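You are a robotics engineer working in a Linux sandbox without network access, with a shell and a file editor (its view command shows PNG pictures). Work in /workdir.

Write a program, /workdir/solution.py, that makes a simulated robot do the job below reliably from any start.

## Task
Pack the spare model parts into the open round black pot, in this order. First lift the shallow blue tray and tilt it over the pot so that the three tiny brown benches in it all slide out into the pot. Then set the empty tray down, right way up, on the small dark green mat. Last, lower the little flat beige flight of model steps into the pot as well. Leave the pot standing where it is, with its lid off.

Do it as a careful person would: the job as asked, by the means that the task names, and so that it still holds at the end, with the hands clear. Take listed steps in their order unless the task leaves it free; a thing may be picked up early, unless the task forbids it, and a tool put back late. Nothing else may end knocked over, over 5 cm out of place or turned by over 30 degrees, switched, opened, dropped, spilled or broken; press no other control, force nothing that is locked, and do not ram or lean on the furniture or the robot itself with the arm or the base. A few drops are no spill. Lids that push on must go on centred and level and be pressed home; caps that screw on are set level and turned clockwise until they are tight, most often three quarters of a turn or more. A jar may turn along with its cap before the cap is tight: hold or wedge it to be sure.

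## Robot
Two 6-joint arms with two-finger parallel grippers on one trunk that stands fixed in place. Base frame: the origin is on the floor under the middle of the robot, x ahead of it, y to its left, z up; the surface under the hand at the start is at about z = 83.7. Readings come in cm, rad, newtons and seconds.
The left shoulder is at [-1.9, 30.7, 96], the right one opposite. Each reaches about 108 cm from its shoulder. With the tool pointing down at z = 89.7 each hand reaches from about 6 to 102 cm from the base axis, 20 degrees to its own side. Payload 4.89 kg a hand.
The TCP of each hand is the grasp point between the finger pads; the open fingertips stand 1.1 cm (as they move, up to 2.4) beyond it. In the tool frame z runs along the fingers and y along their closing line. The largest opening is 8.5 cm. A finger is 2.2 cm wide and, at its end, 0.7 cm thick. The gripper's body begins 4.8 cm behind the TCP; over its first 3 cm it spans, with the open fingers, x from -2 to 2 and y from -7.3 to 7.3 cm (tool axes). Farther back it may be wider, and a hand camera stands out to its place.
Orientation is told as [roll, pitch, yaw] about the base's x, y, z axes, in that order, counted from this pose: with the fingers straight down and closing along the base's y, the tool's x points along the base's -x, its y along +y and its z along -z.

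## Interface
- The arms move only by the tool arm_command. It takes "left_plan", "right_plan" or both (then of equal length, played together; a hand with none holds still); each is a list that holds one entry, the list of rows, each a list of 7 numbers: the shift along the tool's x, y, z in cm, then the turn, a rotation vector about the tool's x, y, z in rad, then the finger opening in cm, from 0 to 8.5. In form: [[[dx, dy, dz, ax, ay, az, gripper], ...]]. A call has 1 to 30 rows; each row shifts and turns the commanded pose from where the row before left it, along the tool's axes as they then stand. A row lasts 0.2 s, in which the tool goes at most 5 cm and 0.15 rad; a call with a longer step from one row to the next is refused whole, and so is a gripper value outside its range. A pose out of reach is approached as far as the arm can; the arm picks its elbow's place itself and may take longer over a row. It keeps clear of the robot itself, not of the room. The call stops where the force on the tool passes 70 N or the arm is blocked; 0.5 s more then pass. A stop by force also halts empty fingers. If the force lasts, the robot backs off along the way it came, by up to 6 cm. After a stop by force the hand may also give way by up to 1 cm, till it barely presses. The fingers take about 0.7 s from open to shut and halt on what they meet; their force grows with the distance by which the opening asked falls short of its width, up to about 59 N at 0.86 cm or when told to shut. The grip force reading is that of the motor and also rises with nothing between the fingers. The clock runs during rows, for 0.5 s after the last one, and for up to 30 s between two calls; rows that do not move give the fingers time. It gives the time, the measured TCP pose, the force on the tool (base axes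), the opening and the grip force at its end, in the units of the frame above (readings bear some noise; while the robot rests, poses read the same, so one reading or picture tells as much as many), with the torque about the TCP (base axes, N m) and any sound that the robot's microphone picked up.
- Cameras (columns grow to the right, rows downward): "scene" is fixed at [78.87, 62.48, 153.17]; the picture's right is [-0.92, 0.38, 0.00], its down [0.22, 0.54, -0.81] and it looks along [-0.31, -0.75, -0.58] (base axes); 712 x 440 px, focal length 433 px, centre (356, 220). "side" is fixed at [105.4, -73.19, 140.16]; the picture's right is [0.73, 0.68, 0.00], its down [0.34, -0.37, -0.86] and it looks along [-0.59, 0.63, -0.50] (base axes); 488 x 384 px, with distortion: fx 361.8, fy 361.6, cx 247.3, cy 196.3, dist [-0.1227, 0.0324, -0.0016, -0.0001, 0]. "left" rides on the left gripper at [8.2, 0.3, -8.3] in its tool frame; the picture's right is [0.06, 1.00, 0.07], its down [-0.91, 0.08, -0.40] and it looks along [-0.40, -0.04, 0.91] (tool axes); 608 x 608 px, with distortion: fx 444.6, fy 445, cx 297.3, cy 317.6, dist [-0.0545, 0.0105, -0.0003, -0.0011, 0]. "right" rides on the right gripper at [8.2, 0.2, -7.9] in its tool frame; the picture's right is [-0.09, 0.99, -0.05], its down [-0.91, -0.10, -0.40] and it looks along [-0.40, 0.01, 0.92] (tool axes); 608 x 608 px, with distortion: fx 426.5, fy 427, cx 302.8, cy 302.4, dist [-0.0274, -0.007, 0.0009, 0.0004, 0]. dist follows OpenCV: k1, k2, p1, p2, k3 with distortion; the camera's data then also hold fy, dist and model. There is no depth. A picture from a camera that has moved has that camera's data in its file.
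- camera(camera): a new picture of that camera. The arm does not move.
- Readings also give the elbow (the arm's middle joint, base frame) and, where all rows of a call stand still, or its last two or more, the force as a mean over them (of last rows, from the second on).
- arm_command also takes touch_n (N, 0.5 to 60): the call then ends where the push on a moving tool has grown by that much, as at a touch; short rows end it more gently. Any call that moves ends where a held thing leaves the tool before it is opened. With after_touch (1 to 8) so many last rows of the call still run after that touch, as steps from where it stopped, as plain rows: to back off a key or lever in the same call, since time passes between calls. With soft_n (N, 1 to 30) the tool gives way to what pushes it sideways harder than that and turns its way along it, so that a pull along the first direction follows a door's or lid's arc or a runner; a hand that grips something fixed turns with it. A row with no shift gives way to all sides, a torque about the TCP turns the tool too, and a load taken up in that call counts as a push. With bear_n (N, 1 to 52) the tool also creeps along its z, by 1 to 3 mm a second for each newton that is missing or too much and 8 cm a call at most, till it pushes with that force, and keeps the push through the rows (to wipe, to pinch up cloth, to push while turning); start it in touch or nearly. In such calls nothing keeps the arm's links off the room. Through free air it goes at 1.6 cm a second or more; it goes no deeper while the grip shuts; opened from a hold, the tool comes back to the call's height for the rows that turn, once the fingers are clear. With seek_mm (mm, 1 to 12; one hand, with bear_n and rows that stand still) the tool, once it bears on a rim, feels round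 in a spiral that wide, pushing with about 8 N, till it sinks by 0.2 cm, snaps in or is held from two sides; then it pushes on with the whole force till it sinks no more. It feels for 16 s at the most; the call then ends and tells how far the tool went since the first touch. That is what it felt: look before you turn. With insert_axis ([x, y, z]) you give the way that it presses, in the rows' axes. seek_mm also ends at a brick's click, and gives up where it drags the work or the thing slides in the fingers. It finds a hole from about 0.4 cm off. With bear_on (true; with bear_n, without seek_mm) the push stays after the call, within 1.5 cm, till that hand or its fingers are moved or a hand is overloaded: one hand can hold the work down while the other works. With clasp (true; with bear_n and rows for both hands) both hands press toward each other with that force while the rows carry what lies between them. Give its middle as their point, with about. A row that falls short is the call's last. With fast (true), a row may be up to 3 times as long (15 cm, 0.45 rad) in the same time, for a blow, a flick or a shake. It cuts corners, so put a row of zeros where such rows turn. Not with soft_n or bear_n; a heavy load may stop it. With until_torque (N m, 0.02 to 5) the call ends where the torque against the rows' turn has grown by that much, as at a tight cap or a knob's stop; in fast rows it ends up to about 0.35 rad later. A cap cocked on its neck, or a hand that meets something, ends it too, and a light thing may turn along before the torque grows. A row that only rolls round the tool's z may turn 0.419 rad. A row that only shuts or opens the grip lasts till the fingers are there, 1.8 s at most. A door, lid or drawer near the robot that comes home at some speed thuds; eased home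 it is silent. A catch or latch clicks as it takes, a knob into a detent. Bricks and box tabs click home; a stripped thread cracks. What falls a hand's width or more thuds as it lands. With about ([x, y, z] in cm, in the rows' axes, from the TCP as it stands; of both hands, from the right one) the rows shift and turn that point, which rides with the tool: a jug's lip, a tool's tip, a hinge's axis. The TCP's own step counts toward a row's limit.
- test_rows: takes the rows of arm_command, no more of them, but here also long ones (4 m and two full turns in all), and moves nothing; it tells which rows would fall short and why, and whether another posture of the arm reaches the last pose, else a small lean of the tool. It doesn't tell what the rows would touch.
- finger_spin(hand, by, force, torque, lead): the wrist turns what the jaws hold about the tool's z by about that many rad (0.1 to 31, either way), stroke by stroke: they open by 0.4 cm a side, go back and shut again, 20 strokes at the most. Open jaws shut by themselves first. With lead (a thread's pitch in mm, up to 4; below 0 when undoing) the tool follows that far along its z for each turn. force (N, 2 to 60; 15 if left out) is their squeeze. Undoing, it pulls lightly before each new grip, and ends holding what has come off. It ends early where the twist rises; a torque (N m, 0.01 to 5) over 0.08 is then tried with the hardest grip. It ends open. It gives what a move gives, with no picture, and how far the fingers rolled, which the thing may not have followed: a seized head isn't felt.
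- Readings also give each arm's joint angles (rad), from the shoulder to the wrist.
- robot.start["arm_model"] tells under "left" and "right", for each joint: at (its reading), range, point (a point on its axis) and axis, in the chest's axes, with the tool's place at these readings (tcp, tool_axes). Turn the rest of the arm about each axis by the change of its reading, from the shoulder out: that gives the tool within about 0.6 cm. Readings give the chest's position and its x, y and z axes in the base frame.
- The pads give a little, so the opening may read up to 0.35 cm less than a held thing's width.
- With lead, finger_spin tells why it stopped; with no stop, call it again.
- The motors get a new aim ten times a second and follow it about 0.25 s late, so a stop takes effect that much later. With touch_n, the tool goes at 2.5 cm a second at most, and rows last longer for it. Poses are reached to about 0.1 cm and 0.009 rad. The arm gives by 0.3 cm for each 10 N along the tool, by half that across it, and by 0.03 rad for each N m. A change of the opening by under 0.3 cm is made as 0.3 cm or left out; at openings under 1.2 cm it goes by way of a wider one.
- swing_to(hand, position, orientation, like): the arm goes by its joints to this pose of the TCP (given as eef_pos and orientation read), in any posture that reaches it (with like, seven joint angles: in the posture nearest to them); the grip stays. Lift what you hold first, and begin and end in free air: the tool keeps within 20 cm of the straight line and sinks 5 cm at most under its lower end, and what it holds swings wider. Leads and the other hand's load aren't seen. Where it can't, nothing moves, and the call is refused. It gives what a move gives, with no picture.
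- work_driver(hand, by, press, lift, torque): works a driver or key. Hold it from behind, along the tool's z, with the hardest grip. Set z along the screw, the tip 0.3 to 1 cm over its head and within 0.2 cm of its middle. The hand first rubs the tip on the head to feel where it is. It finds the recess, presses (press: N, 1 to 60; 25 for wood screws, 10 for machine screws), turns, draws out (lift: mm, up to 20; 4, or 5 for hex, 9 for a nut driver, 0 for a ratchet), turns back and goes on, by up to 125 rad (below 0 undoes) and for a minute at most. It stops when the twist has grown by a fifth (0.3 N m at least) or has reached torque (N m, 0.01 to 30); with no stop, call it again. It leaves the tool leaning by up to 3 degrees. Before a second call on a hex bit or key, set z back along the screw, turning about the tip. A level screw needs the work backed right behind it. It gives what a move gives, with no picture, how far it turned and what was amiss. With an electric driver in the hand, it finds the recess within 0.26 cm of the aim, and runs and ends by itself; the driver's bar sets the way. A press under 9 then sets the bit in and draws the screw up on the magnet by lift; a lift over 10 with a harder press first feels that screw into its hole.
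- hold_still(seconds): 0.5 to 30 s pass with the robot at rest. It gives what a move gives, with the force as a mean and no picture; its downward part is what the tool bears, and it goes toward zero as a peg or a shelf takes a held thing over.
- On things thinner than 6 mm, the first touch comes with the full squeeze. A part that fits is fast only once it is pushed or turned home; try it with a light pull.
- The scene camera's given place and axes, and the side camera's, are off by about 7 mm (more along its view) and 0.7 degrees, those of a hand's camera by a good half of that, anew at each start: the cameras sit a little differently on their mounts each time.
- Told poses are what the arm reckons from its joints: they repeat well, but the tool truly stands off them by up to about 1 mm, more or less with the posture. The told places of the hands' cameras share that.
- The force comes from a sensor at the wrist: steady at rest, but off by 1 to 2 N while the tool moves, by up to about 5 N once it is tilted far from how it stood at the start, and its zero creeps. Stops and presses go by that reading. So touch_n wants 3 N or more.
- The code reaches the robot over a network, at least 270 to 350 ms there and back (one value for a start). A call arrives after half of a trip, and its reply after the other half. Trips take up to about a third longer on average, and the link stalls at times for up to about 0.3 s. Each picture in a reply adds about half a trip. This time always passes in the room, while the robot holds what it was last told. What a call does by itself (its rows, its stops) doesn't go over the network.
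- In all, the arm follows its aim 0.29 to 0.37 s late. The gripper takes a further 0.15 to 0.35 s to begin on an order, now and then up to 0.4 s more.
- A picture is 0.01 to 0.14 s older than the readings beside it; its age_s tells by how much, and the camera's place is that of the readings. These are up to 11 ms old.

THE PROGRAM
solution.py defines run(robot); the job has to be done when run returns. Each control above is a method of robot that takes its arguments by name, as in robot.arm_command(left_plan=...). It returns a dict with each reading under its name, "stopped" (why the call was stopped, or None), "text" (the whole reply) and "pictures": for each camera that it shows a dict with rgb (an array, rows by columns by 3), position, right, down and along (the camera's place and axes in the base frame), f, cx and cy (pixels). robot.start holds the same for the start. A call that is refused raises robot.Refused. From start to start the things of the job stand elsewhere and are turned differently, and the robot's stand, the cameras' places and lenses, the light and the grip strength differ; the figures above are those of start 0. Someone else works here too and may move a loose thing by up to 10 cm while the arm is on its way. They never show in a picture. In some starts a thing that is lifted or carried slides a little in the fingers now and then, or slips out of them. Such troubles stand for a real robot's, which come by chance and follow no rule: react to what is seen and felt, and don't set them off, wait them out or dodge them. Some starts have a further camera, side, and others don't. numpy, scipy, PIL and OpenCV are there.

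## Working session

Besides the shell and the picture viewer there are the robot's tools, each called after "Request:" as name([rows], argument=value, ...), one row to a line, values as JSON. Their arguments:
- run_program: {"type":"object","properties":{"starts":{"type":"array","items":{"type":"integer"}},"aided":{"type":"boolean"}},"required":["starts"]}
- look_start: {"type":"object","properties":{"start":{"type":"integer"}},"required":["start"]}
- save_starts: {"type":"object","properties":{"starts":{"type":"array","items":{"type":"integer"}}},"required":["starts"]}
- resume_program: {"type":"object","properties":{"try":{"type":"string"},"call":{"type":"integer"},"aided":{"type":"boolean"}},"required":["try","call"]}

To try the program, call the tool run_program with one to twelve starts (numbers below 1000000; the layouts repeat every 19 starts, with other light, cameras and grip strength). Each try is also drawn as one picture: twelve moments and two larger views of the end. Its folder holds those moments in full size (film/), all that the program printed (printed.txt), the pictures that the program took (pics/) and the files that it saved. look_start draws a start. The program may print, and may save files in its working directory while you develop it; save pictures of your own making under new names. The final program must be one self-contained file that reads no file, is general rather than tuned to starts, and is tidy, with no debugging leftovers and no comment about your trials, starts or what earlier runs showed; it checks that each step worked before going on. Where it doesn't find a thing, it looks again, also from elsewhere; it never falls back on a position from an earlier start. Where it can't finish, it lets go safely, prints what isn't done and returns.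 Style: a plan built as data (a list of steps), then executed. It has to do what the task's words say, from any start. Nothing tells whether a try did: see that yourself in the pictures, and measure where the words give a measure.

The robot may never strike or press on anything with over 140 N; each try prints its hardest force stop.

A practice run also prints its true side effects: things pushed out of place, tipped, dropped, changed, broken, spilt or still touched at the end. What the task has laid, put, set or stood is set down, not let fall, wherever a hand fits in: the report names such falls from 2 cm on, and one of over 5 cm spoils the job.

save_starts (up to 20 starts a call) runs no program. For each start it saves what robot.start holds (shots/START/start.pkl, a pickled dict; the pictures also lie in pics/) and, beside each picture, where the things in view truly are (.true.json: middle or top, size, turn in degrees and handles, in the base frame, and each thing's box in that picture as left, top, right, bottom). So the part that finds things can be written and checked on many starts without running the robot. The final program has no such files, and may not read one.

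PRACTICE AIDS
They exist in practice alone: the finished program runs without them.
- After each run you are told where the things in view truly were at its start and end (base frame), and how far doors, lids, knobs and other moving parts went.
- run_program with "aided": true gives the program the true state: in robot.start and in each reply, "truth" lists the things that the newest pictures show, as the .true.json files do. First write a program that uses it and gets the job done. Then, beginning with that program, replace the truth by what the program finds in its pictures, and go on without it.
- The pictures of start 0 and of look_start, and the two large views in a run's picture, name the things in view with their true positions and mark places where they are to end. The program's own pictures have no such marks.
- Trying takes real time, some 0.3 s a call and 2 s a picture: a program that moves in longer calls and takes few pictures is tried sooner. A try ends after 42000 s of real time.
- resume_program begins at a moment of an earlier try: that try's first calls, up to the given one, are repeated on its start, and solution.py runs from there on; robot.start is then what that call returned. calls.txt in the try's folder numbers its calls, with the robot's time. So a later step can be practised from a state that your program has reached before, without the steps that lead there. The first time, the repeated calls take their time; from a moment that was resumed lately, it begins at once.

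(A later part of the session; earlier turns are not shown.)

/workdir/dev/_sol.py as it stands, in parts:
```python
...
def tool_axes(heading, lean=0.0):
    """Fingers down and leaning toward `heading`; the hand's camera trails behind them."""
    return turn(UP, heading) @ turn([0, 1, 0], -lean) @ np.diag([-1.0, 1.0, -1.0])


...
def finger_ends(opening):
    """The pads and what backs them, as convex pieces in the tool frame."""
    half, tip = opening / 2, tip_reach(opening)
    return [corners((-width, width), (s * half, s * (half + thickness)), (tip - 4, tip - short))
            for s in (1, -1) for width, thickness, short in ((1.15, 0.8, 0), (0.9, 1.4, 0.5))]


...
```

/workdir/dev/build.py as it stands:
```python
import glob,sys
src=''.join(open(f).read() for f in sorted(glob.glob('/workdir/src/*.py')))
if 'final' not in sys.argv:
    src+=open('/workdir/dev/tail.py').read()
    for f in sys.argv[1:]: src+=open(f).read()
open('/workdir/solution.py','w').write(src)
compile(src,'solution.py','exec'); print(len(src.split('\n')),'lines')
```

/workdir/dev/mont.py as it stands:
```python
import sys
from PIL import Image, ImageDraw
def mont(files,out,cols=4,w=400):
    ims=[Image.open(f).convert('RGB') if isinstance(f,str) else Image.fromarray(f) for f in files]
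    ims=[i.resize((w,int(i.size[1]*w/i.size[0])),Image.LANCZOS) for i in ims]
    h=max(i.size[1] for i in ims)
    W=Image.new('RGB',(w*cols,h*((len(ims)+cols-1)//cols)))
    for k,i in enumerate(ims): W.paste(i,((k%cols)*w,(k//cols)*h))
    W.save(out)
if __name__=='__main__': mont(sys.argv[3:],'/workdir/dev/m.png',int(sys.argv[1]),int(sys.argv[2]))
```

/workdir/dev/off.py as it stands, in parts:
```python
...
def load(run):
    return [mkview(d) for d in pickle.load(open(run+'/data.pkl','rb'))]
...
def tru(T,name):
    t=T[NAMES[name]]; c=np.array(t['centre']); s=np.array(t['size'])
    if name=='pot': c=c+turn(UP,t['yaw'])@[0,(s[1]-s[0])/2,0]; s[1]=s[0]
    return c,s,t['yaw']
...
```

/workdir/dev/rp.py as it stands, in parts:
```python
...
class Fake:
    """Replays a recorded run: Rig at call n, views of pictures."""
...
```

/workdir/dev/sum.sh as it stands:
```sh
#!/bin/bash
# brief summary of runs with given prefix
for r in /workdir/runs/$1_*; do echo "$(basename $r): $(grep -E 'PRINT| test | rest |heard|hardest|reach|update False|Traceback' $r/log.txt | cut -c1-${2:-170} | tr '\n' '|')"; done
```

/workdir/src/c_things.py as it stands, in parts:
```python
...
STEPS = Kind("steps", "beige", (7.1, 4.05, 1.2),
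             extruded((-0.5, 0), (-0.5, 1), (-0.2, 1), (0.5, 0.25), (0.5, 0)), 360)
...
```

Request:
run_program(starts=[8,9,11,1,2,3])

```text
start 8: the program crashed; ended at 47 s after 27 calls; force stops 0; side effects: parts tray is still touched; picture: runs/008_start8/film.png
truly, at the start (base frame, cm): parts tray middle [55.3, -9.6, 85.2], turned -97.0 degrees; airbrush cleaning pot middle [55.2, -40.5, 87.5], turned 77.0 degrees; model waiting bench middle [53.8, -9.5, 84.9], turned -97.0 degrees; model waiting bench middle [56.8, -9.8, 84.9], turned -97.0 degrees; model waiting bench middle [55.3, -9.6, 84.9], turned -97.0 degrees; small craft mat middle [76.7, -20.0, 84.2], turned -97.0 degrees; model entrance steps middle [70.1, 27.4, 84.5], turned 69.0 degrees; cleaning pot lid middle [52.6, -55.0, 88.7], turned -97.0 degrees
truly, at the end (base frame, cm): parts tray middle [55.3, -9.6, 95.4], turned -96.0 degrees; airbrush cleaning pot middle [55.2, -40.5, 87.5], turned 77.0 degrees; model waiting bench middle [53.8, -9.4, 95.1], turned -96.0 degrees; model waiting bench middle [56.8, -9.8, 95.1], turned -96.0 degrees; model waiting bench middle [55.3, -9.6, 95.1], turned -96.0 degrees; small craft mat middle [76.7, -20.0, 84.2], turned -97.0 degrees; model entrance steps middle [70.1, 27.4, 84.5], turned 69.0 degrees; magnifier middle [80.4, -3.5, 89.8], turned to -0.2 degrees (shut -5.0, open 95.0); magnifier wing nut middle [86.4, -4.6, 93.1], turned to 0.0 degrees (shut -180.0, open 90.0); clip wing nut middle [88.1, -9.6, 94.1], turned to 0.0 degrees (shut -180.0, open 90.0); spare clamp pin middle [87.8, 4.8, 89.4], turned to -0.0 degrees (shut -50.0, open 50.0); stand cross bar middle [89.1, -3.2, 92.0], turned to 0.0 degrees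 (shut -60.0, open 60.0); helping-hands stand middle [89.1, -4.3, 89.4], turned -98.0 degrees; spare-clamp wing nut middle [89.0, 4.7, 90.6], turned to 0.0 degrees (shut -180.0, open 90.0); clip arm middle [89.8, -10.9, 96.9], turned to -0.0 degrees (shut -60.0, open 60.0); bar wing nut middle [90.7, -2.5, 92.4], turned to 0.0 degrees (shut -180.0, open 90.0)
truly, parts that move: clip arm turns from -60 (shut) to 60 (open) degrees: -0 at the start, -0 to -0 on the way, -0 at the end; crocodile clip turns from 0 (shut) to 26 (open) degrees: -0 at the start, -0 to -0 on the way, -0 at the end; clip wing nut turns from -180 (shut) to 90 (open) degrees: 0 at the start, 0 to 0 on the way, 0 at the end; magnifier turns from -5 (shut) to 95 (open) degrees: -0.2 at the start, -0.2 to -0.2 on the way, -0.2 at the end; magnifier wing nut turns from -180 (shut) to 90 (open) degrees: 0 at the start, 0 to 0 on the way, 0 at the end; pliers handle turns from 0 (shut) to 50 (open) degrees: 34 at the start, 34 to 34 on the way, 34 at the end; spare clamp pin turns from -50 (shut) to 50 (open) degrees: -0 at the start, -0 to -0 on the way, -0 at the end; spare-clamp wing nut turns from -180 (shut) to 90 (open) degrees: 0 at the start, 0 to 0 on the way, 0 at the end
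Traceback (most recent call last):
  File "solution.py", line 1436, in run
    try: _run(rec)
         ~~~~^^^^^
  File "solution.py", line 1384, in run
    if execute(PLAN, job):
       ~~~~~~~^^^^^^^^^^^
  File "solution.py", line 1374, in execute
    step.act(job)
    ~~~~~~~~^^^^^
  File "solution.py", line 1435, in <lambda>
    PLAN[i] = replace(st, act=(lambda st: lambda job: (_log('==', st.name), st.act(job)))(st))
                                                                            ~~~~~~^^^^^
  File "solution.py", line 1165, in lift_tray
    self.check_load(rig.look(OTHER[hand]))
    ~~~~~~~~~~~~~~~^^^^^^^^^^^^^^^^^^^^^^^
  File "solution.py", line 1045, in check_load
    thing = fit(self.held(), self.scene.unhidden(self.load, views), PINCHED, tool @ PADS)
  File "solution.py", line 1419, in g
    r = f(*a, **k); m = show(r, *a, **k)
  File "solution.py", line 484, in fit
    freedom = np.array(freedom, float)
TypeError: float() argument must be a string or a real number, not 'dict'

start 9: the program crashed; ended at 46 s after 27 calls; force stops 0; side effects: parts tray is still touched; picture: runs/008_start9/film.png
truly, at the start (base frame, cm): parts tray middle [55.1, 0.8, 87.8], turned -90.0 degrees; airbrush cleaning pot middle [66.4, -29.5, 90.1], turned -93.0 degrees; model waiting bench middle [53.6, 0.8, 87.5], turned -90.0 degrees; model waiting bench middle [56.6, 0.8, 87.5], turned -90.0 degrees; model waiting bench middle [55.1, 0.8, 87.5], turned -90.0 degrees; small craft mat middle [77.2, -7.0, 86.8], turned -90.0 degrees; model entrance steps middle [66.9, 15.0, 87.1], turned -120.0 degrees; cleaning pot lid middle [57.6, -43.7, 91.2], turned -90.0 degrees
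truly, at the end (base frame, cm): parts tray middle [55.1, 0.9, 98.0], turned -90.0 degrees; airbrush cleaning pot middle [66.4, -29.5, 90.1], turned -93.0 degrees; model waiting bench middle [53.6, 0.9, 97.7], turned -90.0 degrees; model waiting bench middle [56.6, 0.9, 97.7], turned -90.0 degrees; model waiting bench middle [55.1, 0.9, 97.7], turned -90.0 degrees; small craft mat middle [77.2, -7.0, 86.8], turned -90.0 degrees; model entrance steps middle [66.9, 15.0, 87.1], turned -120.0 degrees; magnifier middle [78.9, 9.6, 92.4], turned to -0.2 degrees (shut -5.0, open 95.0); magnifier wing nut middle [84.9, 9.1, 95.7], turned to -0.0 degrees (shut -180.0, open 90.0); clip wing nut middle [87.1, 4.5, 96.6], turned to 0.0 degrees (shut -180.0, open 90.0); spare clamp pin middle [85.3, 18.5, 92.0], turned to -0.0 degrees (shut -50.0, open 50.0); stand cross bar middle [87.4, 10.9, 94.6], turned to 0.0 degrees (shut -60.0, open 60.0); helping-hands stand middle [87.5, 9.7, 91.9], turned -92.0 degrees; spare-clamp wing nut middle [86.4, 18.5, 93.2], turned to 0.0 degrees (shut -180.0, open 90.0); clip arm middle [88.9, 3.4, 99.3], turned to -0.0 degrees (shut -60.0, open 60.0); crocodile clip middle [90.0, 3.1, 100.0], turned to -0.1 degrees (shut 0.0, open 26.0)
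truly, parts that move: magnifier turns from -5 (shut) to 95 (open) degrees: -0.2 at the start, -0.2 to -0.2 on the way, -0.2 at the end; magnifier wing nut turns from -180 (shut) to 90 (open) degrees: -0 at the start, -0 to -0 on the way, -0 at the end; spare-clamp wing nut turns from -180 (shut) to 90 (open) degrees: 0 at the start, 0 to 0 on the way, 0 at the end; spare clamp pin turns from -50 (shut) to 50 (open) degrees: -0 at the start, -0 to -0 on the way, -0 at the end; stand cross bar turns from -60 (shut) to 60 (open) degrees: 0 at the start, 0 to 0 on the way, 0 at the end; bar wing nut turns from -180 (shut) to 90 (open) degrees: 0 at the start, 0 to 0 on the way, 0 at the end; clip wing nut turns from -180 (shut) to 90 (open) degrees: 0 at the start, 0 to 0 on the way, 0 at the end; clip arm turns from -60 (shut) to 60 (open) degrees: -0 at the start, -0 to -0 on the way, -0 at the end
Traceback (most recent call last):
  File "solution.py", line 1436, in run
    try: _run(rec)
         ~~~~^^^^^
  File "solution.py", line 1384, in run
    if execute(PLAN, job):
       ~~~~~~~^^^^^^^^^^^
  File "solution.py", line 1374, in execute
    step.act(job)
    ~~~~~~~~^^^^^
  File "solution.py", line 1435, in <lambda>
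    PLAN[i] = replace(st, act=(lambda st: lambda job: (_log('==', st.name), st.act(job)))(st))
                                                                            ~~~~~~^^^^^
  File "solution.py", line 1165, in lift_tray
    self.check_load(rig.look(OTHER[hand]))
    ~~~~~~~~~~~~~~~^^^^^^^^^^^^^^^^^^^^^^^
  File "solution.py", line 1045, in check_load
    thing = fit(self.held(), self.scene.unhidden(self.load, views), PINCHED, tool @ PADS)
  File "solution.py", line 1419, in g
    r = f(*a, **k); m = show(r, *a, **k)
  File "solution.py", line 484, in fit
    freedom = np.array(freedom, float)
TypeError: float() argument must be a string or a real number, not 'dict'

start 11: the program crashed; ended at 48 s after 27 calls; force stops 0; side effects: parts tray is still touched; picture: runs/008_start11/film.png
truly, at the start (base frame, cm): parts tray middle [65.8, -6.4, 76.4], turned -93.0 degrees; airbrush cleaning pot middle [69.8, -24.5, 78.4], turned -101.0 degrees; model waiting bench middle [64.5, -6.3, 76.2], turned -93.0 degrees; model waiting bench middle [67.1, -6.5, 76.2], turned -93.0 degrees; model waiting bench middle [65.8, -6.4, 76.2], turned -93.0 degrees; small craft mat middle [84.9, -14.0, 75.6], turned -93.0 degrees; model entrance steps middle [64.7, 26.7, 75.8], turned 134.0 degrees; cleaning pot lid middle [66.3, -45.5, 79.4], turned -93.0 degrees
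truly, at the end (base frame, cm): parts tray middle [65.8, -6.4, 85.5], turned -93.0 degrees; airbrush cleaning pot middle [69.8, -24.5, 78.4], turned -101.0 degrees; model waiting bench middle [64.5, -6.3, 85.3], turned -93.0 degrees; model waiting bench middle [67.1, -6.5, 85.3], turned -93.0 degrees; model waiting bench middle [65.8, -6.4, 85.3], turned -93.0 degrees; small craft mat middle [84.9, -14.0, 75.6], turned -93.0 degrees; model entrance steps middle [64.7, 26.7, 75.8], turned 134.0 degrees; magnifier middle [87.0, 0.4, 80.5], turned to -0.1 degrees (shut -5.0, open 95.0); magnifier wing nut middle [92.2, -0.2, 83.3], turned to 0.0 degrees (shut -180.0, open 90.0); clip wing nut middle [94.0, -4.4, 84.1], turned to -0.0 degrees (shut -180.0, open 90.0); stand cross bar middle [94.5, 1.2, 82.4], turned to 0.0 degrees (shut -60.0, open 60.0); spare clamp pin middle [92.9, 8.0, 80.1], turned to -0.0 degrees (shut -50.0, open 50.0); helping-hands stand middle [94.5, 0.2, 80.1], turned -94.0 degrees; spare-clamp wing nut middle [93.9, 7.9, 81.1], turned to 0.0 degrees (shut -180.0, open 90.0); clip arm middle [95.6, -5.4, 86.5], turned to -0.0 degrees (shut -60.0, open 60.0); crocodile clip middle [96.5, -5.7, 87.2], turned to -0.1 degrees (shut 0.0, open 26.0)
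truly, parts that move: clip arm turns from -60 (shut) to 60 (open) degrees: -0 at the start, -0 to -0 on the way, -0 at the end; clip wing nut turns from -180 (shut) to 90 (open) degrees: -0 at the start, -0 to -0 on the way, -0 at the end; pliers handle turns from 0 (shut) to 50 (open) degrees: 34 at the start, 34 to 34 on the way, 34 at the end; magnifier turns from -5 (shut) to 95 (open) degrees: -0.1 at the start, -0.1 to -0.1 on the way, -0.1 at the end; magnifier wing nut turns from -180 (shut) to 90 (open) degrees: 0 at the start, 0 to 0 on the way, 0 at the end; crocodile clip turns from 0 (shut) to 26 (open) degrees: -0.1 at the start, -0.1 to -0.1 on the way, -0.1 at the end; spare clamp pin turns from -50 (shut) to 50 (open) degrees: -0 at the start, -0 to -0 on the way, -0 at the end; spare-clamp wing nut turns from -180 (shut) to 90 (open) degrees: 0 at the start, 0 to 0 on the way, 0 at the end
Traceback (most recent call last):
  File "solution.py", line 1436, in run
    try: _run(rec)
         ~~~~^^^^^
  File "solution.py", line 1384, in run
    if execute(PLAN, job):
       ~~~~~~~^^^^^^^^^^^
  File "solution.py", line 1374, in execute
    step.act(job)
    ~~~~~~~~^^^^^
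  File "solution.py", line 1435, in <lambda>
    PLAN[i] = replace(st, act=(lambda st: lambda job: (_log('==', st.name), st.act(job)))(st))
                                                                            ~~~~~~^^^^^
  File "solution.py", line 1165, in lift_tray
    self.check_load(rig.look(OTHER[hand]))
    ~~~~~~~~~~~~~~~^^^^^^^^^^^^^^^^^^^^^^^
  File "solution.py", line 1045, in check_load
    thing = fit(self.held(), self.scene.unhidden(self.load, views), PINCHED, tool @ PADS)
  File "solution.py", line 1419, in g
    r = f(*a, **k); m = show(r, *a, **k)
  File "solution.py", line 484, in fit
    freedom = np.array(freedom, float)
TypeError: float() argument must be a string or a real number, not 'dict'

start 1: the program crashed; ended at 46 s after 27 calls; force stops 0; side effects: parts tray is still touched; picture: runs/008_start1/film.png
truly, at the start (base frame, cm): parts tray middle [62.6, 7.5, 77.2], turned -84.0 degrees; airbrush cleaning pot middle [58.8, -13.4, 79.3], turned 90.0 degrees; model waiting bench middle [61.2, 7.3, 76.9], turned -84.0 degrees; model waiting bench middle [63.9, 7.6, 76.9], turned -84.0 degrees; model waiting bench middle [62.6, 7.5, 76.9], turned -84.0 degrees; small craft mat middle [83.5, 2.7, 76.3], turned -84.0 degrees; model entrance steps middle [55.3, 35.1, 76.6], turned 175.0 degrees; cleaning pot lid middle [69.5, -32.8, 80.3], turned -84.0 degrees
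truly, at the end (base frame, cm): parts tray middle [62.5, 7.4, 86.7], turned -84.0 degrees; airbrush cleaning pot middle [58.8, -13.4, 79.3], turned 90.0 degrees; model waiting bench middle [61.2, 7.3, 86.4], turned -84.0 degrees; model waiting bench middle [63.9, 7.6, 86.4], turned -84.0 degrees; model waiting bench middle [62.5, 7.4, 86.4], turned -84.0 degrees; small craft mat middle [83.5, 2.7, 76.3], turned -84.0 degrees; model entrance steps middle [55.3, 35.1, 76.6], turned 175.0 degrees; magnifier middle [83.3, 18.0, 81.4], turned to -0.3 degrees (shut -5.0, open 95.0); magnifier wing nut middle [88.8, 18.2, 84.3], turned to -0.0 degrees (shut -180.0, open 90.0); clip wing nut middle [91.3, 14.2, 85.2], turned to 0.0 degrees (shut -180.0, open 90.0); stand cross bar middle [90.9, 20.0, 83.3], turned to 0.0 degrees (shut -60.0, open 60.0); spare clamp pin middle [88.2, 26.7, 81.0], turned to -0.0 degrees (shut -50.0, open 50.0); helping-hands stand middle [91.1, 19.0, 80.9], turned -85.0 degrees; spare-clamp wing nut middle [89.2, 26.8, 82.1], turned to 0.0 degrees (shut -180.0, open 90.0); clip arm middle [93.1, 13.4, 87.7], turned to -0.0 degrees (shut -60.0, open 60.0); crocodile clip middle [94.1, 13.2, 88.3], turned to -0.0 degrees (shut 0.0, open 26.0)
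truly, parts that move: magnifier turns from -5 (shut) to 95 (open) degrees: -0.3 at the start, -0.3 to -0.3 on the way, -0.3 at the end; magnifier wing nut turns from -180 (shut) to 90 (open) degrees: -0 at the start, -0 to -0 on the way, -0 at the end; clip wing nut turns from -180 (shut) to 90 (open) degrees: 0 at the start, 0 to 0 on the way, 0 at the end; clip arm turns from -60 (shut) to 60 (open) degrees: -0 at the start, -0 to -0 on the way, -0 at the end; stand cross bar turns from -60 (shut) to 60 (open) degrees: 0 at the start, 0 to 0 on the way, 0 at the end; spare-clamp wing nut turns from -180 (shut) to 90 (open) degrees: 0 at the start, 0 to 0 on the way, 0 at the end; spare clamp pin turns from -50 (shut) to 50 (open) degrees: -0 at the start, -0 to -0 on the way, -0 at the end; crocodile clip turns from 0 (shut) to 26 (open) degrees: -0 at the start, -0 to -0 on the way, -0 at the end
Traceback (most recent call last):
  File "solution.py", line 1436, in run
    try: _run(rec)
         ~~~~^^^^^
  File "solution.py", line 1384, in run
    if execute(PLAN, job):
       ~~~~~~~^^^^^^^^^^^
  File "solution.py", line 1374, in execute
    step.act(job)
    ~~~~~~~~^^^^^
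  File "solution.py", line 1435, in <lambda>
    PLAN[i] = replace(st, act=(lambda st: lambda job: (_log('==', st.name), st.act(job)))(st))
                                                                            ~~~~~~^^^^^
  File "solution.py", line 1165, in lift_tray
    self.check_load(rig.look(OTHER[hand]))
    ~~~~~~~~~~~~~~~^^^^^^^^^^^^^^^^^^^^^^^
  File "solution.py", line 1045, in check_load
    thing = fit(self.held(), self.scene.unhidden(self.load, views), PINCHED, tool @ PADS)
  File "solution.py", line 1419, in g
    r = f(*a, **k); m = show(r, *a, **k)
  File "solution.py", line 484, in fit
    freedom = np.array(freedom, float)
TypeError: float() argument must be a string or a real number, not 'dict'

start 2: the program crashed; ended at 48 s after 27 calls; force stops 0; side effects: parts tray is still touched; picture: runs/008_start2/film.png
truly, at the start (base frame, cm): parts tray middle [58.2, -0.6, 76.6], turned -88.0 degrees; airbrush cleaning pot middle [52.0, -27.1, 78.5], turned 82.0 degrees; model waiting bench middle [56.9, -0.7, 76.3], turned -88.0 degrees; model waiting bench middle [59.6, -0.6, 76.3], turned -88.0 degrees; model waiting bench middle [58.3, -0.6, 76.3], turned -88.0 degrees; small craft mat middle [77.8, -6.8, 75.7], turned -88.0 degrees; model entrance steps middle [49.3, 35.3, 75.9], turned 67.0 degrees; cleaning pot lid middle [61.8, -39.6, 79.5], turned -88.0 degrees; magnifier middle [78.9, 7.8, 80.6], turned to -0.2 degrees (shut -5.0, open 95.0)
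truly, at the end (base frame, cm): parts tray middle [58.2, -0.7, 85.8], turned -88.0 degrees; airbrush cleaning pot middle [52.0, -27.1, 78.5], turned 82.0 degrees; model waiting bench middle [56.9, -0.8, 85.5], turned -89.0 degrees; model waiting bench middle [59.5, -0.7, 85.5], turned -88.0 degrees; model waiting bench middle [58.2, -0.7, 85.5], turned -88.0 degrees; small craft mat middle [77.8, -6.8, 75.7], turned -88.0 degrees; model entrance steps middle [49.3, 35.3, 75.9], turned 67.0 degrees; magnifier middle [78.9, 7.8, 80.6], turned to -0.2 degrees (shut -5.0, open 95.0); magnifier wing nut middle [84.1, 7.6, 83.4], turned to 0.0 degrees (shut -180.0, open 90.0); clip wing nut middle [86.2, 3.6, 84.2], turned to 0.0 degrees (shut -180.0, open 90.0); stand cross bar middle [86.3, 9.2, 82.5], turned to 0.0 degrees (shut -60.0, open 60.0); spare clamp pin middle [84.2, 15.8, 80.2], turned to -0.0 degrees (shut -50.0, open 50.0); helping-hands stand middle [86.4, 8.2, 80.2], turned -90.0 degrees; spare-clamp wing nut middle [85.1, 15.8, 81.3], turned to 0.0 degrees (shut -180.0, open 90.0); clip arm middle [87.8, 2.7, 86.7], turned to -0.0 degrees (shut -60.0, open 60.0); crocodile clip middle [88.7, 2.4, 87.3], turned to -0.1 degrees (shut 0.0, open 26.0)
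truly, parts that move: magnifier turns from -5 (shut) to 95 (open) degrees: -0.2 at the start, -0.2 to -0.2 on the way, -0.2 at the end; magnifier wing nut turns from -180 (shut) to 90 (open) degrees: 0 at the start, 0 to 0 on the way, 0 at the end; spare-clamp wing nut turns from -180 (shut) to 90 (open) degrees: 0 at the start, 0 to 0 on the way, 0 at the end; stand cross bar turns from -60 (shut) to 60 (open) degrees: 0 at the start, 0 to 0 on the way, 0 at the end; bar wing nut turns from -180 (shut) to 90 (open) degrees: 0 at the start, 0 to 0 on the way, 0 at the end; clip arm turns from -60 (shut) to 60 (open) degrees: -0 at the start, -0 to -0 on the way, -0 at the end; clip wing nut turns from -180 (shut) to 90 (open) degrees: 0 at the start, 0 to 0 on the way, 0 at the end; spare clamp pin turns from -50 (shut) to 50 (open) degrees: -0 at the start, -0 to -0 on the way, -0 at the end
Traceback (most recent call last):
  File "solution.py", line 1436, in run
    try: _run(rec)
         ~~~~^^^^^
  File "solution.py", line 1384, in run
    if execute(PLAN, job):
       ~~~~~~~^^^^^^^^^^^
  File "solution.py", line 1374, in execute
    step.act(job)
    ~~~~~~~~^^^^^
  File "solution.py", line 1435, in <lambda>
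    PLAN[i] = replace(st, act=(lambda st: lambda job: (_log('==', st.name), st.act(job)))(st))
                                                                            ~~~~~~^^^^^
  File "solution.py", line 1165, in lift_tray
    self.check_load(rig.look(OTHER[hand]))
    ~~~~~~~~~~~~~~~^^^^^^^^^^^^^^^^^^^^^^^
  File "solution.py", line 1045, in check_load
    thing = fit(self.held(), self.scene.unhidden(self.load, views), PINCHED, tool @ PADS)
  File "solution.py", line 1419, in g
    r = f(*a, **k); m = show(r, *a, **k)
  File "solution.py", line 484, in fit
    freedom = np.array(freedom, float)
TypeError: float() argument must be a string or a real number, not 'dict'

start 3: the program crashed; ended at 50 s after 27 calls; force stops 0; side effects: parts tray is still touched; picture: runs/008_start3/film.png
truly, at the start (base frame, cm): parts tray middle [60.0, 5.2, 85.5], turned -85.0 degrees; airbrush cleaning pot middle [56.7, -11.5, 87.8], turned -72.0 degrees; model waiting bench middle [58.5, 5.1, 85.2], turned -85.0 degrees; model waiting bench middle [61.5, 5.4, 85.2], turned -85.0 degrees; model waiting bench middle [60.0, 5.2, 85.2], turned -85.0 degrees; small craft mat middle [82.8, -0.7, 84.5], turned -85.0 degrees; model entrance steps middle [60.6, 17.4, 84.8], turned -84.0 degrees; cleaning pot lid middle [66.3, -39.3, 89.0], turned -85.0 degrees
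truly, at the end (base frame, cm): parts tray middle [60.0, 5.3, 95.7], turned -85.0 degrees; airbrush cleaning pot middle [56.7, -11.5, 87.8], turned -72.0 degrees; model waiting bench middle [58.5, 5.2, 95.3], turned -85.0 degrees; model waiting bench middle [61.5, 5.4, 95.3], turned -85.0 degrees; model waiting bench middle [60.0, 5.3, 95.3], turned -85.0 degrees; small craft mat middle [82.8, -0.7, 84.5], turned -85.0 degrees; model entrance steps middle [60.6, 17.4, 84.8], turned -84.0 degrees; magnifier middle [83.2, 16.2, 90.1], turned to -0.2 degrees (shut -5.0, open 95.0); magnifier wing nut middle [89.2, 16.2, 93.3], turned to 0.0 degrees (shut -180.0, open 90.0); clip wing nut middle [91.9, 11.7, 94.3], turned to 0.0 degrees (shut -180.0, open 90.0); spare clamp pin middle [88.8, 25.6, 89.6], turned to -0.0 degrees (shut -50.0, open 50.0); stand cross bar middle [91.6, 18.1, 92.2], turned to 0.0 degrees (shut -60.0, open 60.0); helping-hands stand middle [91.8, 17.0, 89.6], turned -87.0 degrees; spare-clamp wing nut middle [89.9, 25.7, 90.8], turned to 0.0 degrees (shut -180.0, open 90.0); clip arm middle [93.8, 10.7, 97.0], turned to -0.0 degrees (shut -60.0, open 60.0); bar wing nut middle [93.0, 19.1, 92.6], turned to 0.0 degrees (shut -180.0, open 90.0)
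truly, parts that move: magnifier turns from -5 (shut) to 95 (open) degrees: -0.2 at the start, -0.2 to -0.2 on the way, -0.2 at the end; magnifier wing nut turns from -180 (shut) to 90 (open) degrees: 0 at the start, 0 to 0 on the way, 0 at the end; spare-clamp wing nut turns from -180 (shut) to 90 (open) degrees: 0 at the start, 0 to 0 on the way, 0 at the end; clip wing nut turns from -180 (shut) to 90 (open) degrees: 0 at the start, 0 to 0 on the way, 0 at the end; stand cross bar turns from -60 (shut) to 60 (open) degrees: 0 at the start, 0 to 0 on the way, 0 at the end; clip arm turns from -60 (shut) to 60 (open) degrees: -0 at the start, -0 to -0 on the way, -0 at the end; spare clamp pin turns from -50 (shut) to 50 (open) degrees: -0 at the start, -0 to -0 on the way, -0 at the end; crocodile clip turns from 0 (shut) to 26 (open) degrees: -0.1 at the start, -0.1 to -0.1 on the way, -0.1 at the end
Traceback (most recent call last):
  File "solution.py", line 1436, in run
    try: _run(rec)
         ~~~~^^^^^
  File "solution.py", line 1384, in run
    if execute(PLAN, job):
       ~~~~~~~^^^^^^^^^^^
  File "solution.py", line 1374, in execute
    step.act(job)
    ~~~~~~~~^^^^^
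  File "solution.py", line 1435, in <lambda>
    PLAN[i] = replace(st, act=(lambda st: lambda job: (_log('==', st.name), st.act(job)))(st))
                                                                            ~~~~~~^^^^^
  File "solution.py", line 1165, in lift_tray
    self.check_load(rig.look(OTHER[hand]))
    ~~~~~~~~~~~~~~~^^^^^^^^^^^^^^^^^^^^^^^
  File "solution.py", line 1045, in check_load
    thing = fit(self.held(), self.scene.unhidden(self.load, views), PINCHED, tool @ PADS)
  File "solution.py", line 1419, in g
    r = f(*a, **k); m = show(r, *a, **k)
  File "solution.py", line 484, in fit
    freedom = np.array(freedom, float)
TypeError: float() argument must be a string or a real number, not 'dict'
```

```bash
cd /workdir && sed -i 's/views), PINCHED, tool/views), PINCHED[self.load], tool/' src/f_job.py && python3 dev/build.py && rm -rf runs/008_*
```

```text
1441 lines
```

Request:
run_program(starts=[8])

```text
start 8: the program ran to its end; ended at 203 s after 101 calls; force stops 0; side effects: none; picture: runs/009_start8/film.png
truly, at the start (base frame, cm): parts tray middle [55.3, -9.6, 85.2], turned -97.0 degrees; airbrush cleaning pot middle [55.2, -40.5, 87.5], turned 77.0 degrees; model waiting bench middle [53.8, -9.5, 84.9], turned -97.0 degrees; model waiting bench middle [56.8, -9.8, 84.9], turned -97.0 degrees; model waiting bench middle [55.3, -9.6, 84.9], turned -97.0 degrees; small craft mat middle [76.7, -20.0, 84.2], turned -97.0 degrees; model entrance steps middle [70.1, 27.4, 84.5], turned 69.0 degrees; cleaning pot lid middle [52.6, -55.0, 88.7], turned -97.0 degrees
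truly, at the end (base frame, cm): parts tray middle [76.2, -20.0, 85.7], turned -96.0 degrees; airbrush cleaning pot middle [55.2, -40.5, 87.5], turned 77.0 degrees; model waiting bench middle [51.4, -42.8, 84.6], turned -65.0 degrees; model waiting bench middle [49.2, -38.8, 84.7], turned -108.0 degrees; model waiting bench middle [53.7, -43.8, 84.6], turned 149.0 degrees; small craft mat middle [76.7, -20.0, 84.2], turned -97.0 degrees; model entrance steps middle [53.8, -39.9, 85.2], turned -51.0 degrees; cleaning pot lid middle [52.6, -55.0, 88.7], turned -97.0 degrees
truly, parts that move: clip arm turns from -60 (shut) to 60 (open) degrees: -0 at the start, -0 to -0 on the way, -0 at the end; crocodile clip turns from 0 (shut) to 26 (open) degrees: -0 at the start, -0 to -0 on the way, -0 at the end; clip wing nut turns from -180 (shut) to 90 (open) degrees: 0 at the start, 0 to 0 on the way, 0 at the end; magnifier turns from -5 (shut) to 95 (open) degrees: -0.2 at the start, -0.3 to -0.2 on the way, -0.3 at the end; magnifier wing nut turns from -180 (shut) to 90 (open) degrees: 0 at the start, 0 to 0 on the way, 0 at the end; pliers handle turns from 0 (shut) to 50 (open) degrees: 34 at the start, 34 to 34 on the way, 34 at the end; spare clamp pin turns from -50 (shut) to 50 (open) degrees: -0 at the start, -0 to -0 on the way, -0 at the end; spare-clamp wing nut turns from -180 (shut) to 90 (open) degrees: 0 at the start, 0 to 0 on the way, 0 at the end
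lower the steps into the pot: the steps met something before the pot's floor
lower the steps into the pot: the steps met something before the pot's floor
done
```

```bash
cd /workdir && dev/sum.sh 009; sed -n '/== lower the steps/,$p' runs/009_start8/log.txt | grep -v " pic " | cut -c1-170 | head -32; grep table runs/009_start8/log.txt
```

```text
009_start8: PRINT lower the steps into the pot: the steps met something before the pot's floor|PRINT lower the steps into the pot: the steps met something before the pot's floor| rest left| rest right|PRINT done|
== lower the steps into the pot
   [76] t138 right 14 [ 47.29 -56.33 122.05] [  0. -21.  70.] F [-0.4 -0.2 -0.3] gap 8.5  
 update True pot p[ 53.13 -40.12  87.57] yaw 0.0 tilt 0.0 size[11.8  11.8   7.19] sup 0.93 fill 0.98 seen 1.00
   [78] t145 left 29 [55.12 -9.65 96.25] [ -0.  -0. -47.] F [-0.6 -0.4  0.2] gap 4.33  
   [79] t150 left 19 [ 53.74 -40.77  99.31] [  0. -33. -52.] F [-0.5 -0.9 -0.8] gap 4.33  
 held moved [ 0.   -0.01 -0.07] 0.6deg steps p[ 52.87 -39.66  96.51] yaw 127.5 tilt 32.2 size[7.51 4.33 1.19] sup 0.99 fill 0.95 seen 0.88
 update True pot p[ 53.13 -40.1   87.57] yaw 0.0 tilt 0.0 size[11.8  11.8   7.19] sup 0.78 fill 0.84 seen 1.38
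   [82] t152 left 2 [ 53.64 -40.81  97.66] [ -0. -32. -52.] F [-0.1 -0.9 -0.4] gap 4.33  
   [83] t158 left 26 [ 53.71 -40.82  90.36] [ -0. -32. -52.] F [ 0.6 -0.6  0.4] gap 4.33 eft hand): the force on the tool changed b 
   [84] t161 left 10 [ 53.69 -40.86  99.4 ] [  0. -32. -52.] F [ 0.3 -0.9 -0.9] gap 4.33  
PRINT lower the steps into the pot: the steps met something before the pot's floor
   [85] t162 left 1 [ 53.69 -40.86  99.39] [  0. -32. -52.] F [ 0.5 -0.7 -1. ] gap 4.33  
== lower the steps into the pot
 update True pot p[ 53.11 -40.15  87.57] yaw 0.0 tilt 0.0 size[11.8  11.8   7.19] sup 0.94 fill 0.96 seen 0.82
   [87] t164 left 2 [ 53.66 -40.87  97.7 ] [ -0. -32. -52.] F [ 0.1 -0.9 -0.4] gap 4.33  
   [88] t170 left 26 [ 53.69 -40.9   90.31] [ -0. -32. -52.] F [ 0.4 -1.1  1.4] gap 4.33 eft hand): the force on the tool changed b 
   [89] t172 left 10 [ 53.6  -40.89  99.33] [  0. -32. -52.] F [ 0.1  0.1 -1. ] gap 4.33  
PRINT lower the steps into the pot: the steps met something before the pot's floor
   [90] t174 left 1 [ 53.61 -40.89  99.34] [  0. -32. -52.] F [ 0.1  0.  -1.3] gap 4.33  
== lower the steps into the pot
 update True pot p[ 53.12 -40.13  87.57] yaw 0.0 tilt 0.0 size[11.8  11.8   7.19] sup 0.93 fill 0.97 seen 0.82
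   [92] t175 left 2 [ 53.73 -40.8   97.73] [ -0. -32. -52.] F [ 0.4 -0.8  0.1] gap 4.33  
   [93] t181 left 26 [ 53.73 -40.8   90.28] [ -0. -32. -52.] F [ 0.1 -0.9  1.3] gap 4.33 eft hand): the force on the tool changed b 
   [94] t184 left 4 [ 53.73 -40.8   90.29] [ -0. -32. -52.] F [-0.1 -0.8  0.2] gap 4.84  
   [95] t186 left 9 [ 53.72 -40.81  95.24] [ -0. -32. -52.] F [ 0.5 -0.8 -0.6] gap 4.84  
   [96] t188 left 3 [ 53.67 -40.83 100.98] [ -0. -32. -52.] F [ 0.6 -1.  -0.5] gap 4.84  
== check the result and draw back
   [97] t195 left 30 [ 39.88  41.99 119.9 ] [-0. -0.  0.] F [ 0.  -0.9  0.4] gap 4.84  
 rest left
   [99] t199 right 14 [ 53.71 -40.11 107.45] [-0.  6.  0.] F [-0.1 -0.2  0.5] gap 8.5  
   [101] t202 right 10 [ 40.1  -42.   120.01] [0. 0. 0.] F [-0.3 -1.   0.3] gap 8.5  
 rest right
 table 83.98
```

```bash
cd /workdir/dev && python3 - <<'EOF'
from off import *
import json
for d in range(19):
    T={}
    for f in glob.glob('/workdir/shots/%d/pics/*.true.json'%d):
        j=json.load(open(f)); j=j.get('things',j) if isinstance(j,dict) else j
        for x in j: T[x['name']]=x
    _,ps,_=tru(T,'pot'); _,ss,_=tru(T,'steps'); out=[]
    for inset in (0.7,1.15):
      for lean in (20,30):
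        body=np.array([ss[0]/2-inset,0,2.25])+STEPS.shape*ss*[1,1,-1]
        o=np.vstack([body,*finger_ends(ss[1]+.4)])@tool_axes(0,lean).T
        out.append(.417*ps[0]-cv2.minEnclosingCircle(o[:,:2].astype(np.float32))[1])
    print(d,ps,ss,np.array(out))
EOF
```

```text
0 [11.4 11.4  6.9] [7.2 4.1 1.2] [0.06 0.22 0.21 0.36]
1 [10.8 10.8  6.5] [6.8 3.9 1.1] [0.02 0.17 0.17 0.31]
2 [10.3 10.3  6.2] [6.5 3.7 1.1] [-0.02  0.12  0.13  0.25]
3 [11.9 11.9  7.2] [7.5 4.3 1.2] [0.1  0.28 0.26 0.41]
4 [11.9 11.9  7.2] [7.5 4.3 1.2] [0.1  0.28 0.26 0.41]
5 [11.7 11.7  7.1] [7.4 4.2 1.2] [0.09 0.25 0.24 0.39]
6 [11.9 11.9  7.2] [7.5 4.3 1.2] [0.1  0.28 0.26 0.41]
7 [11.4 11.4  6.9] [7.2 4.1 1.2] [0.06 0.22 0.21 0.36]
8 [12.  12.   7.2] [7.6 4.3 1.3] [0.1  0.27 0.25 0.41]
9 [11.8 11.8  7.1] [7.4 4.2 1.2] [0.13 0.3  0.28 0.43]
10 [12.  12.   7.2] [7.6 4.3 1.3] [0.1  0.27 0.25 0.41]
11 [10.3 10.3  6.2] [6.5 3.7 1.1] [-0.02  0.12  0.13  0.25]
12 [11.7 11.7  7.1] [7.4 4.2 1.2] [0.09 0.25 0.24 0.39]
13 [11.6 11.6  7. ] [7.3 4.2 1.2] [0.08 0.24 0.23 0.38]
14 [11.5 11.5  6.9] [7.3 4.1 1.2] [0.07 0.23 0.22 0.37]
15 [11.8 11.8  7.1] [7.4 4.3 1.2] [0.1  0.27 0.25 0.4 ]
16 [10.6 10.6  6.4] [6.7 3.8 1.1] [0.   0.15 0.15 0.28]
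17 [10.4 10.4  6.3] [6.6 3.8 1.1] [-0.05  0.1   0.1   0.23]
18 [10.6 10.6  6.4] [6.7 3.8 1.1] [0.   0.15 0.15 0.28]
```

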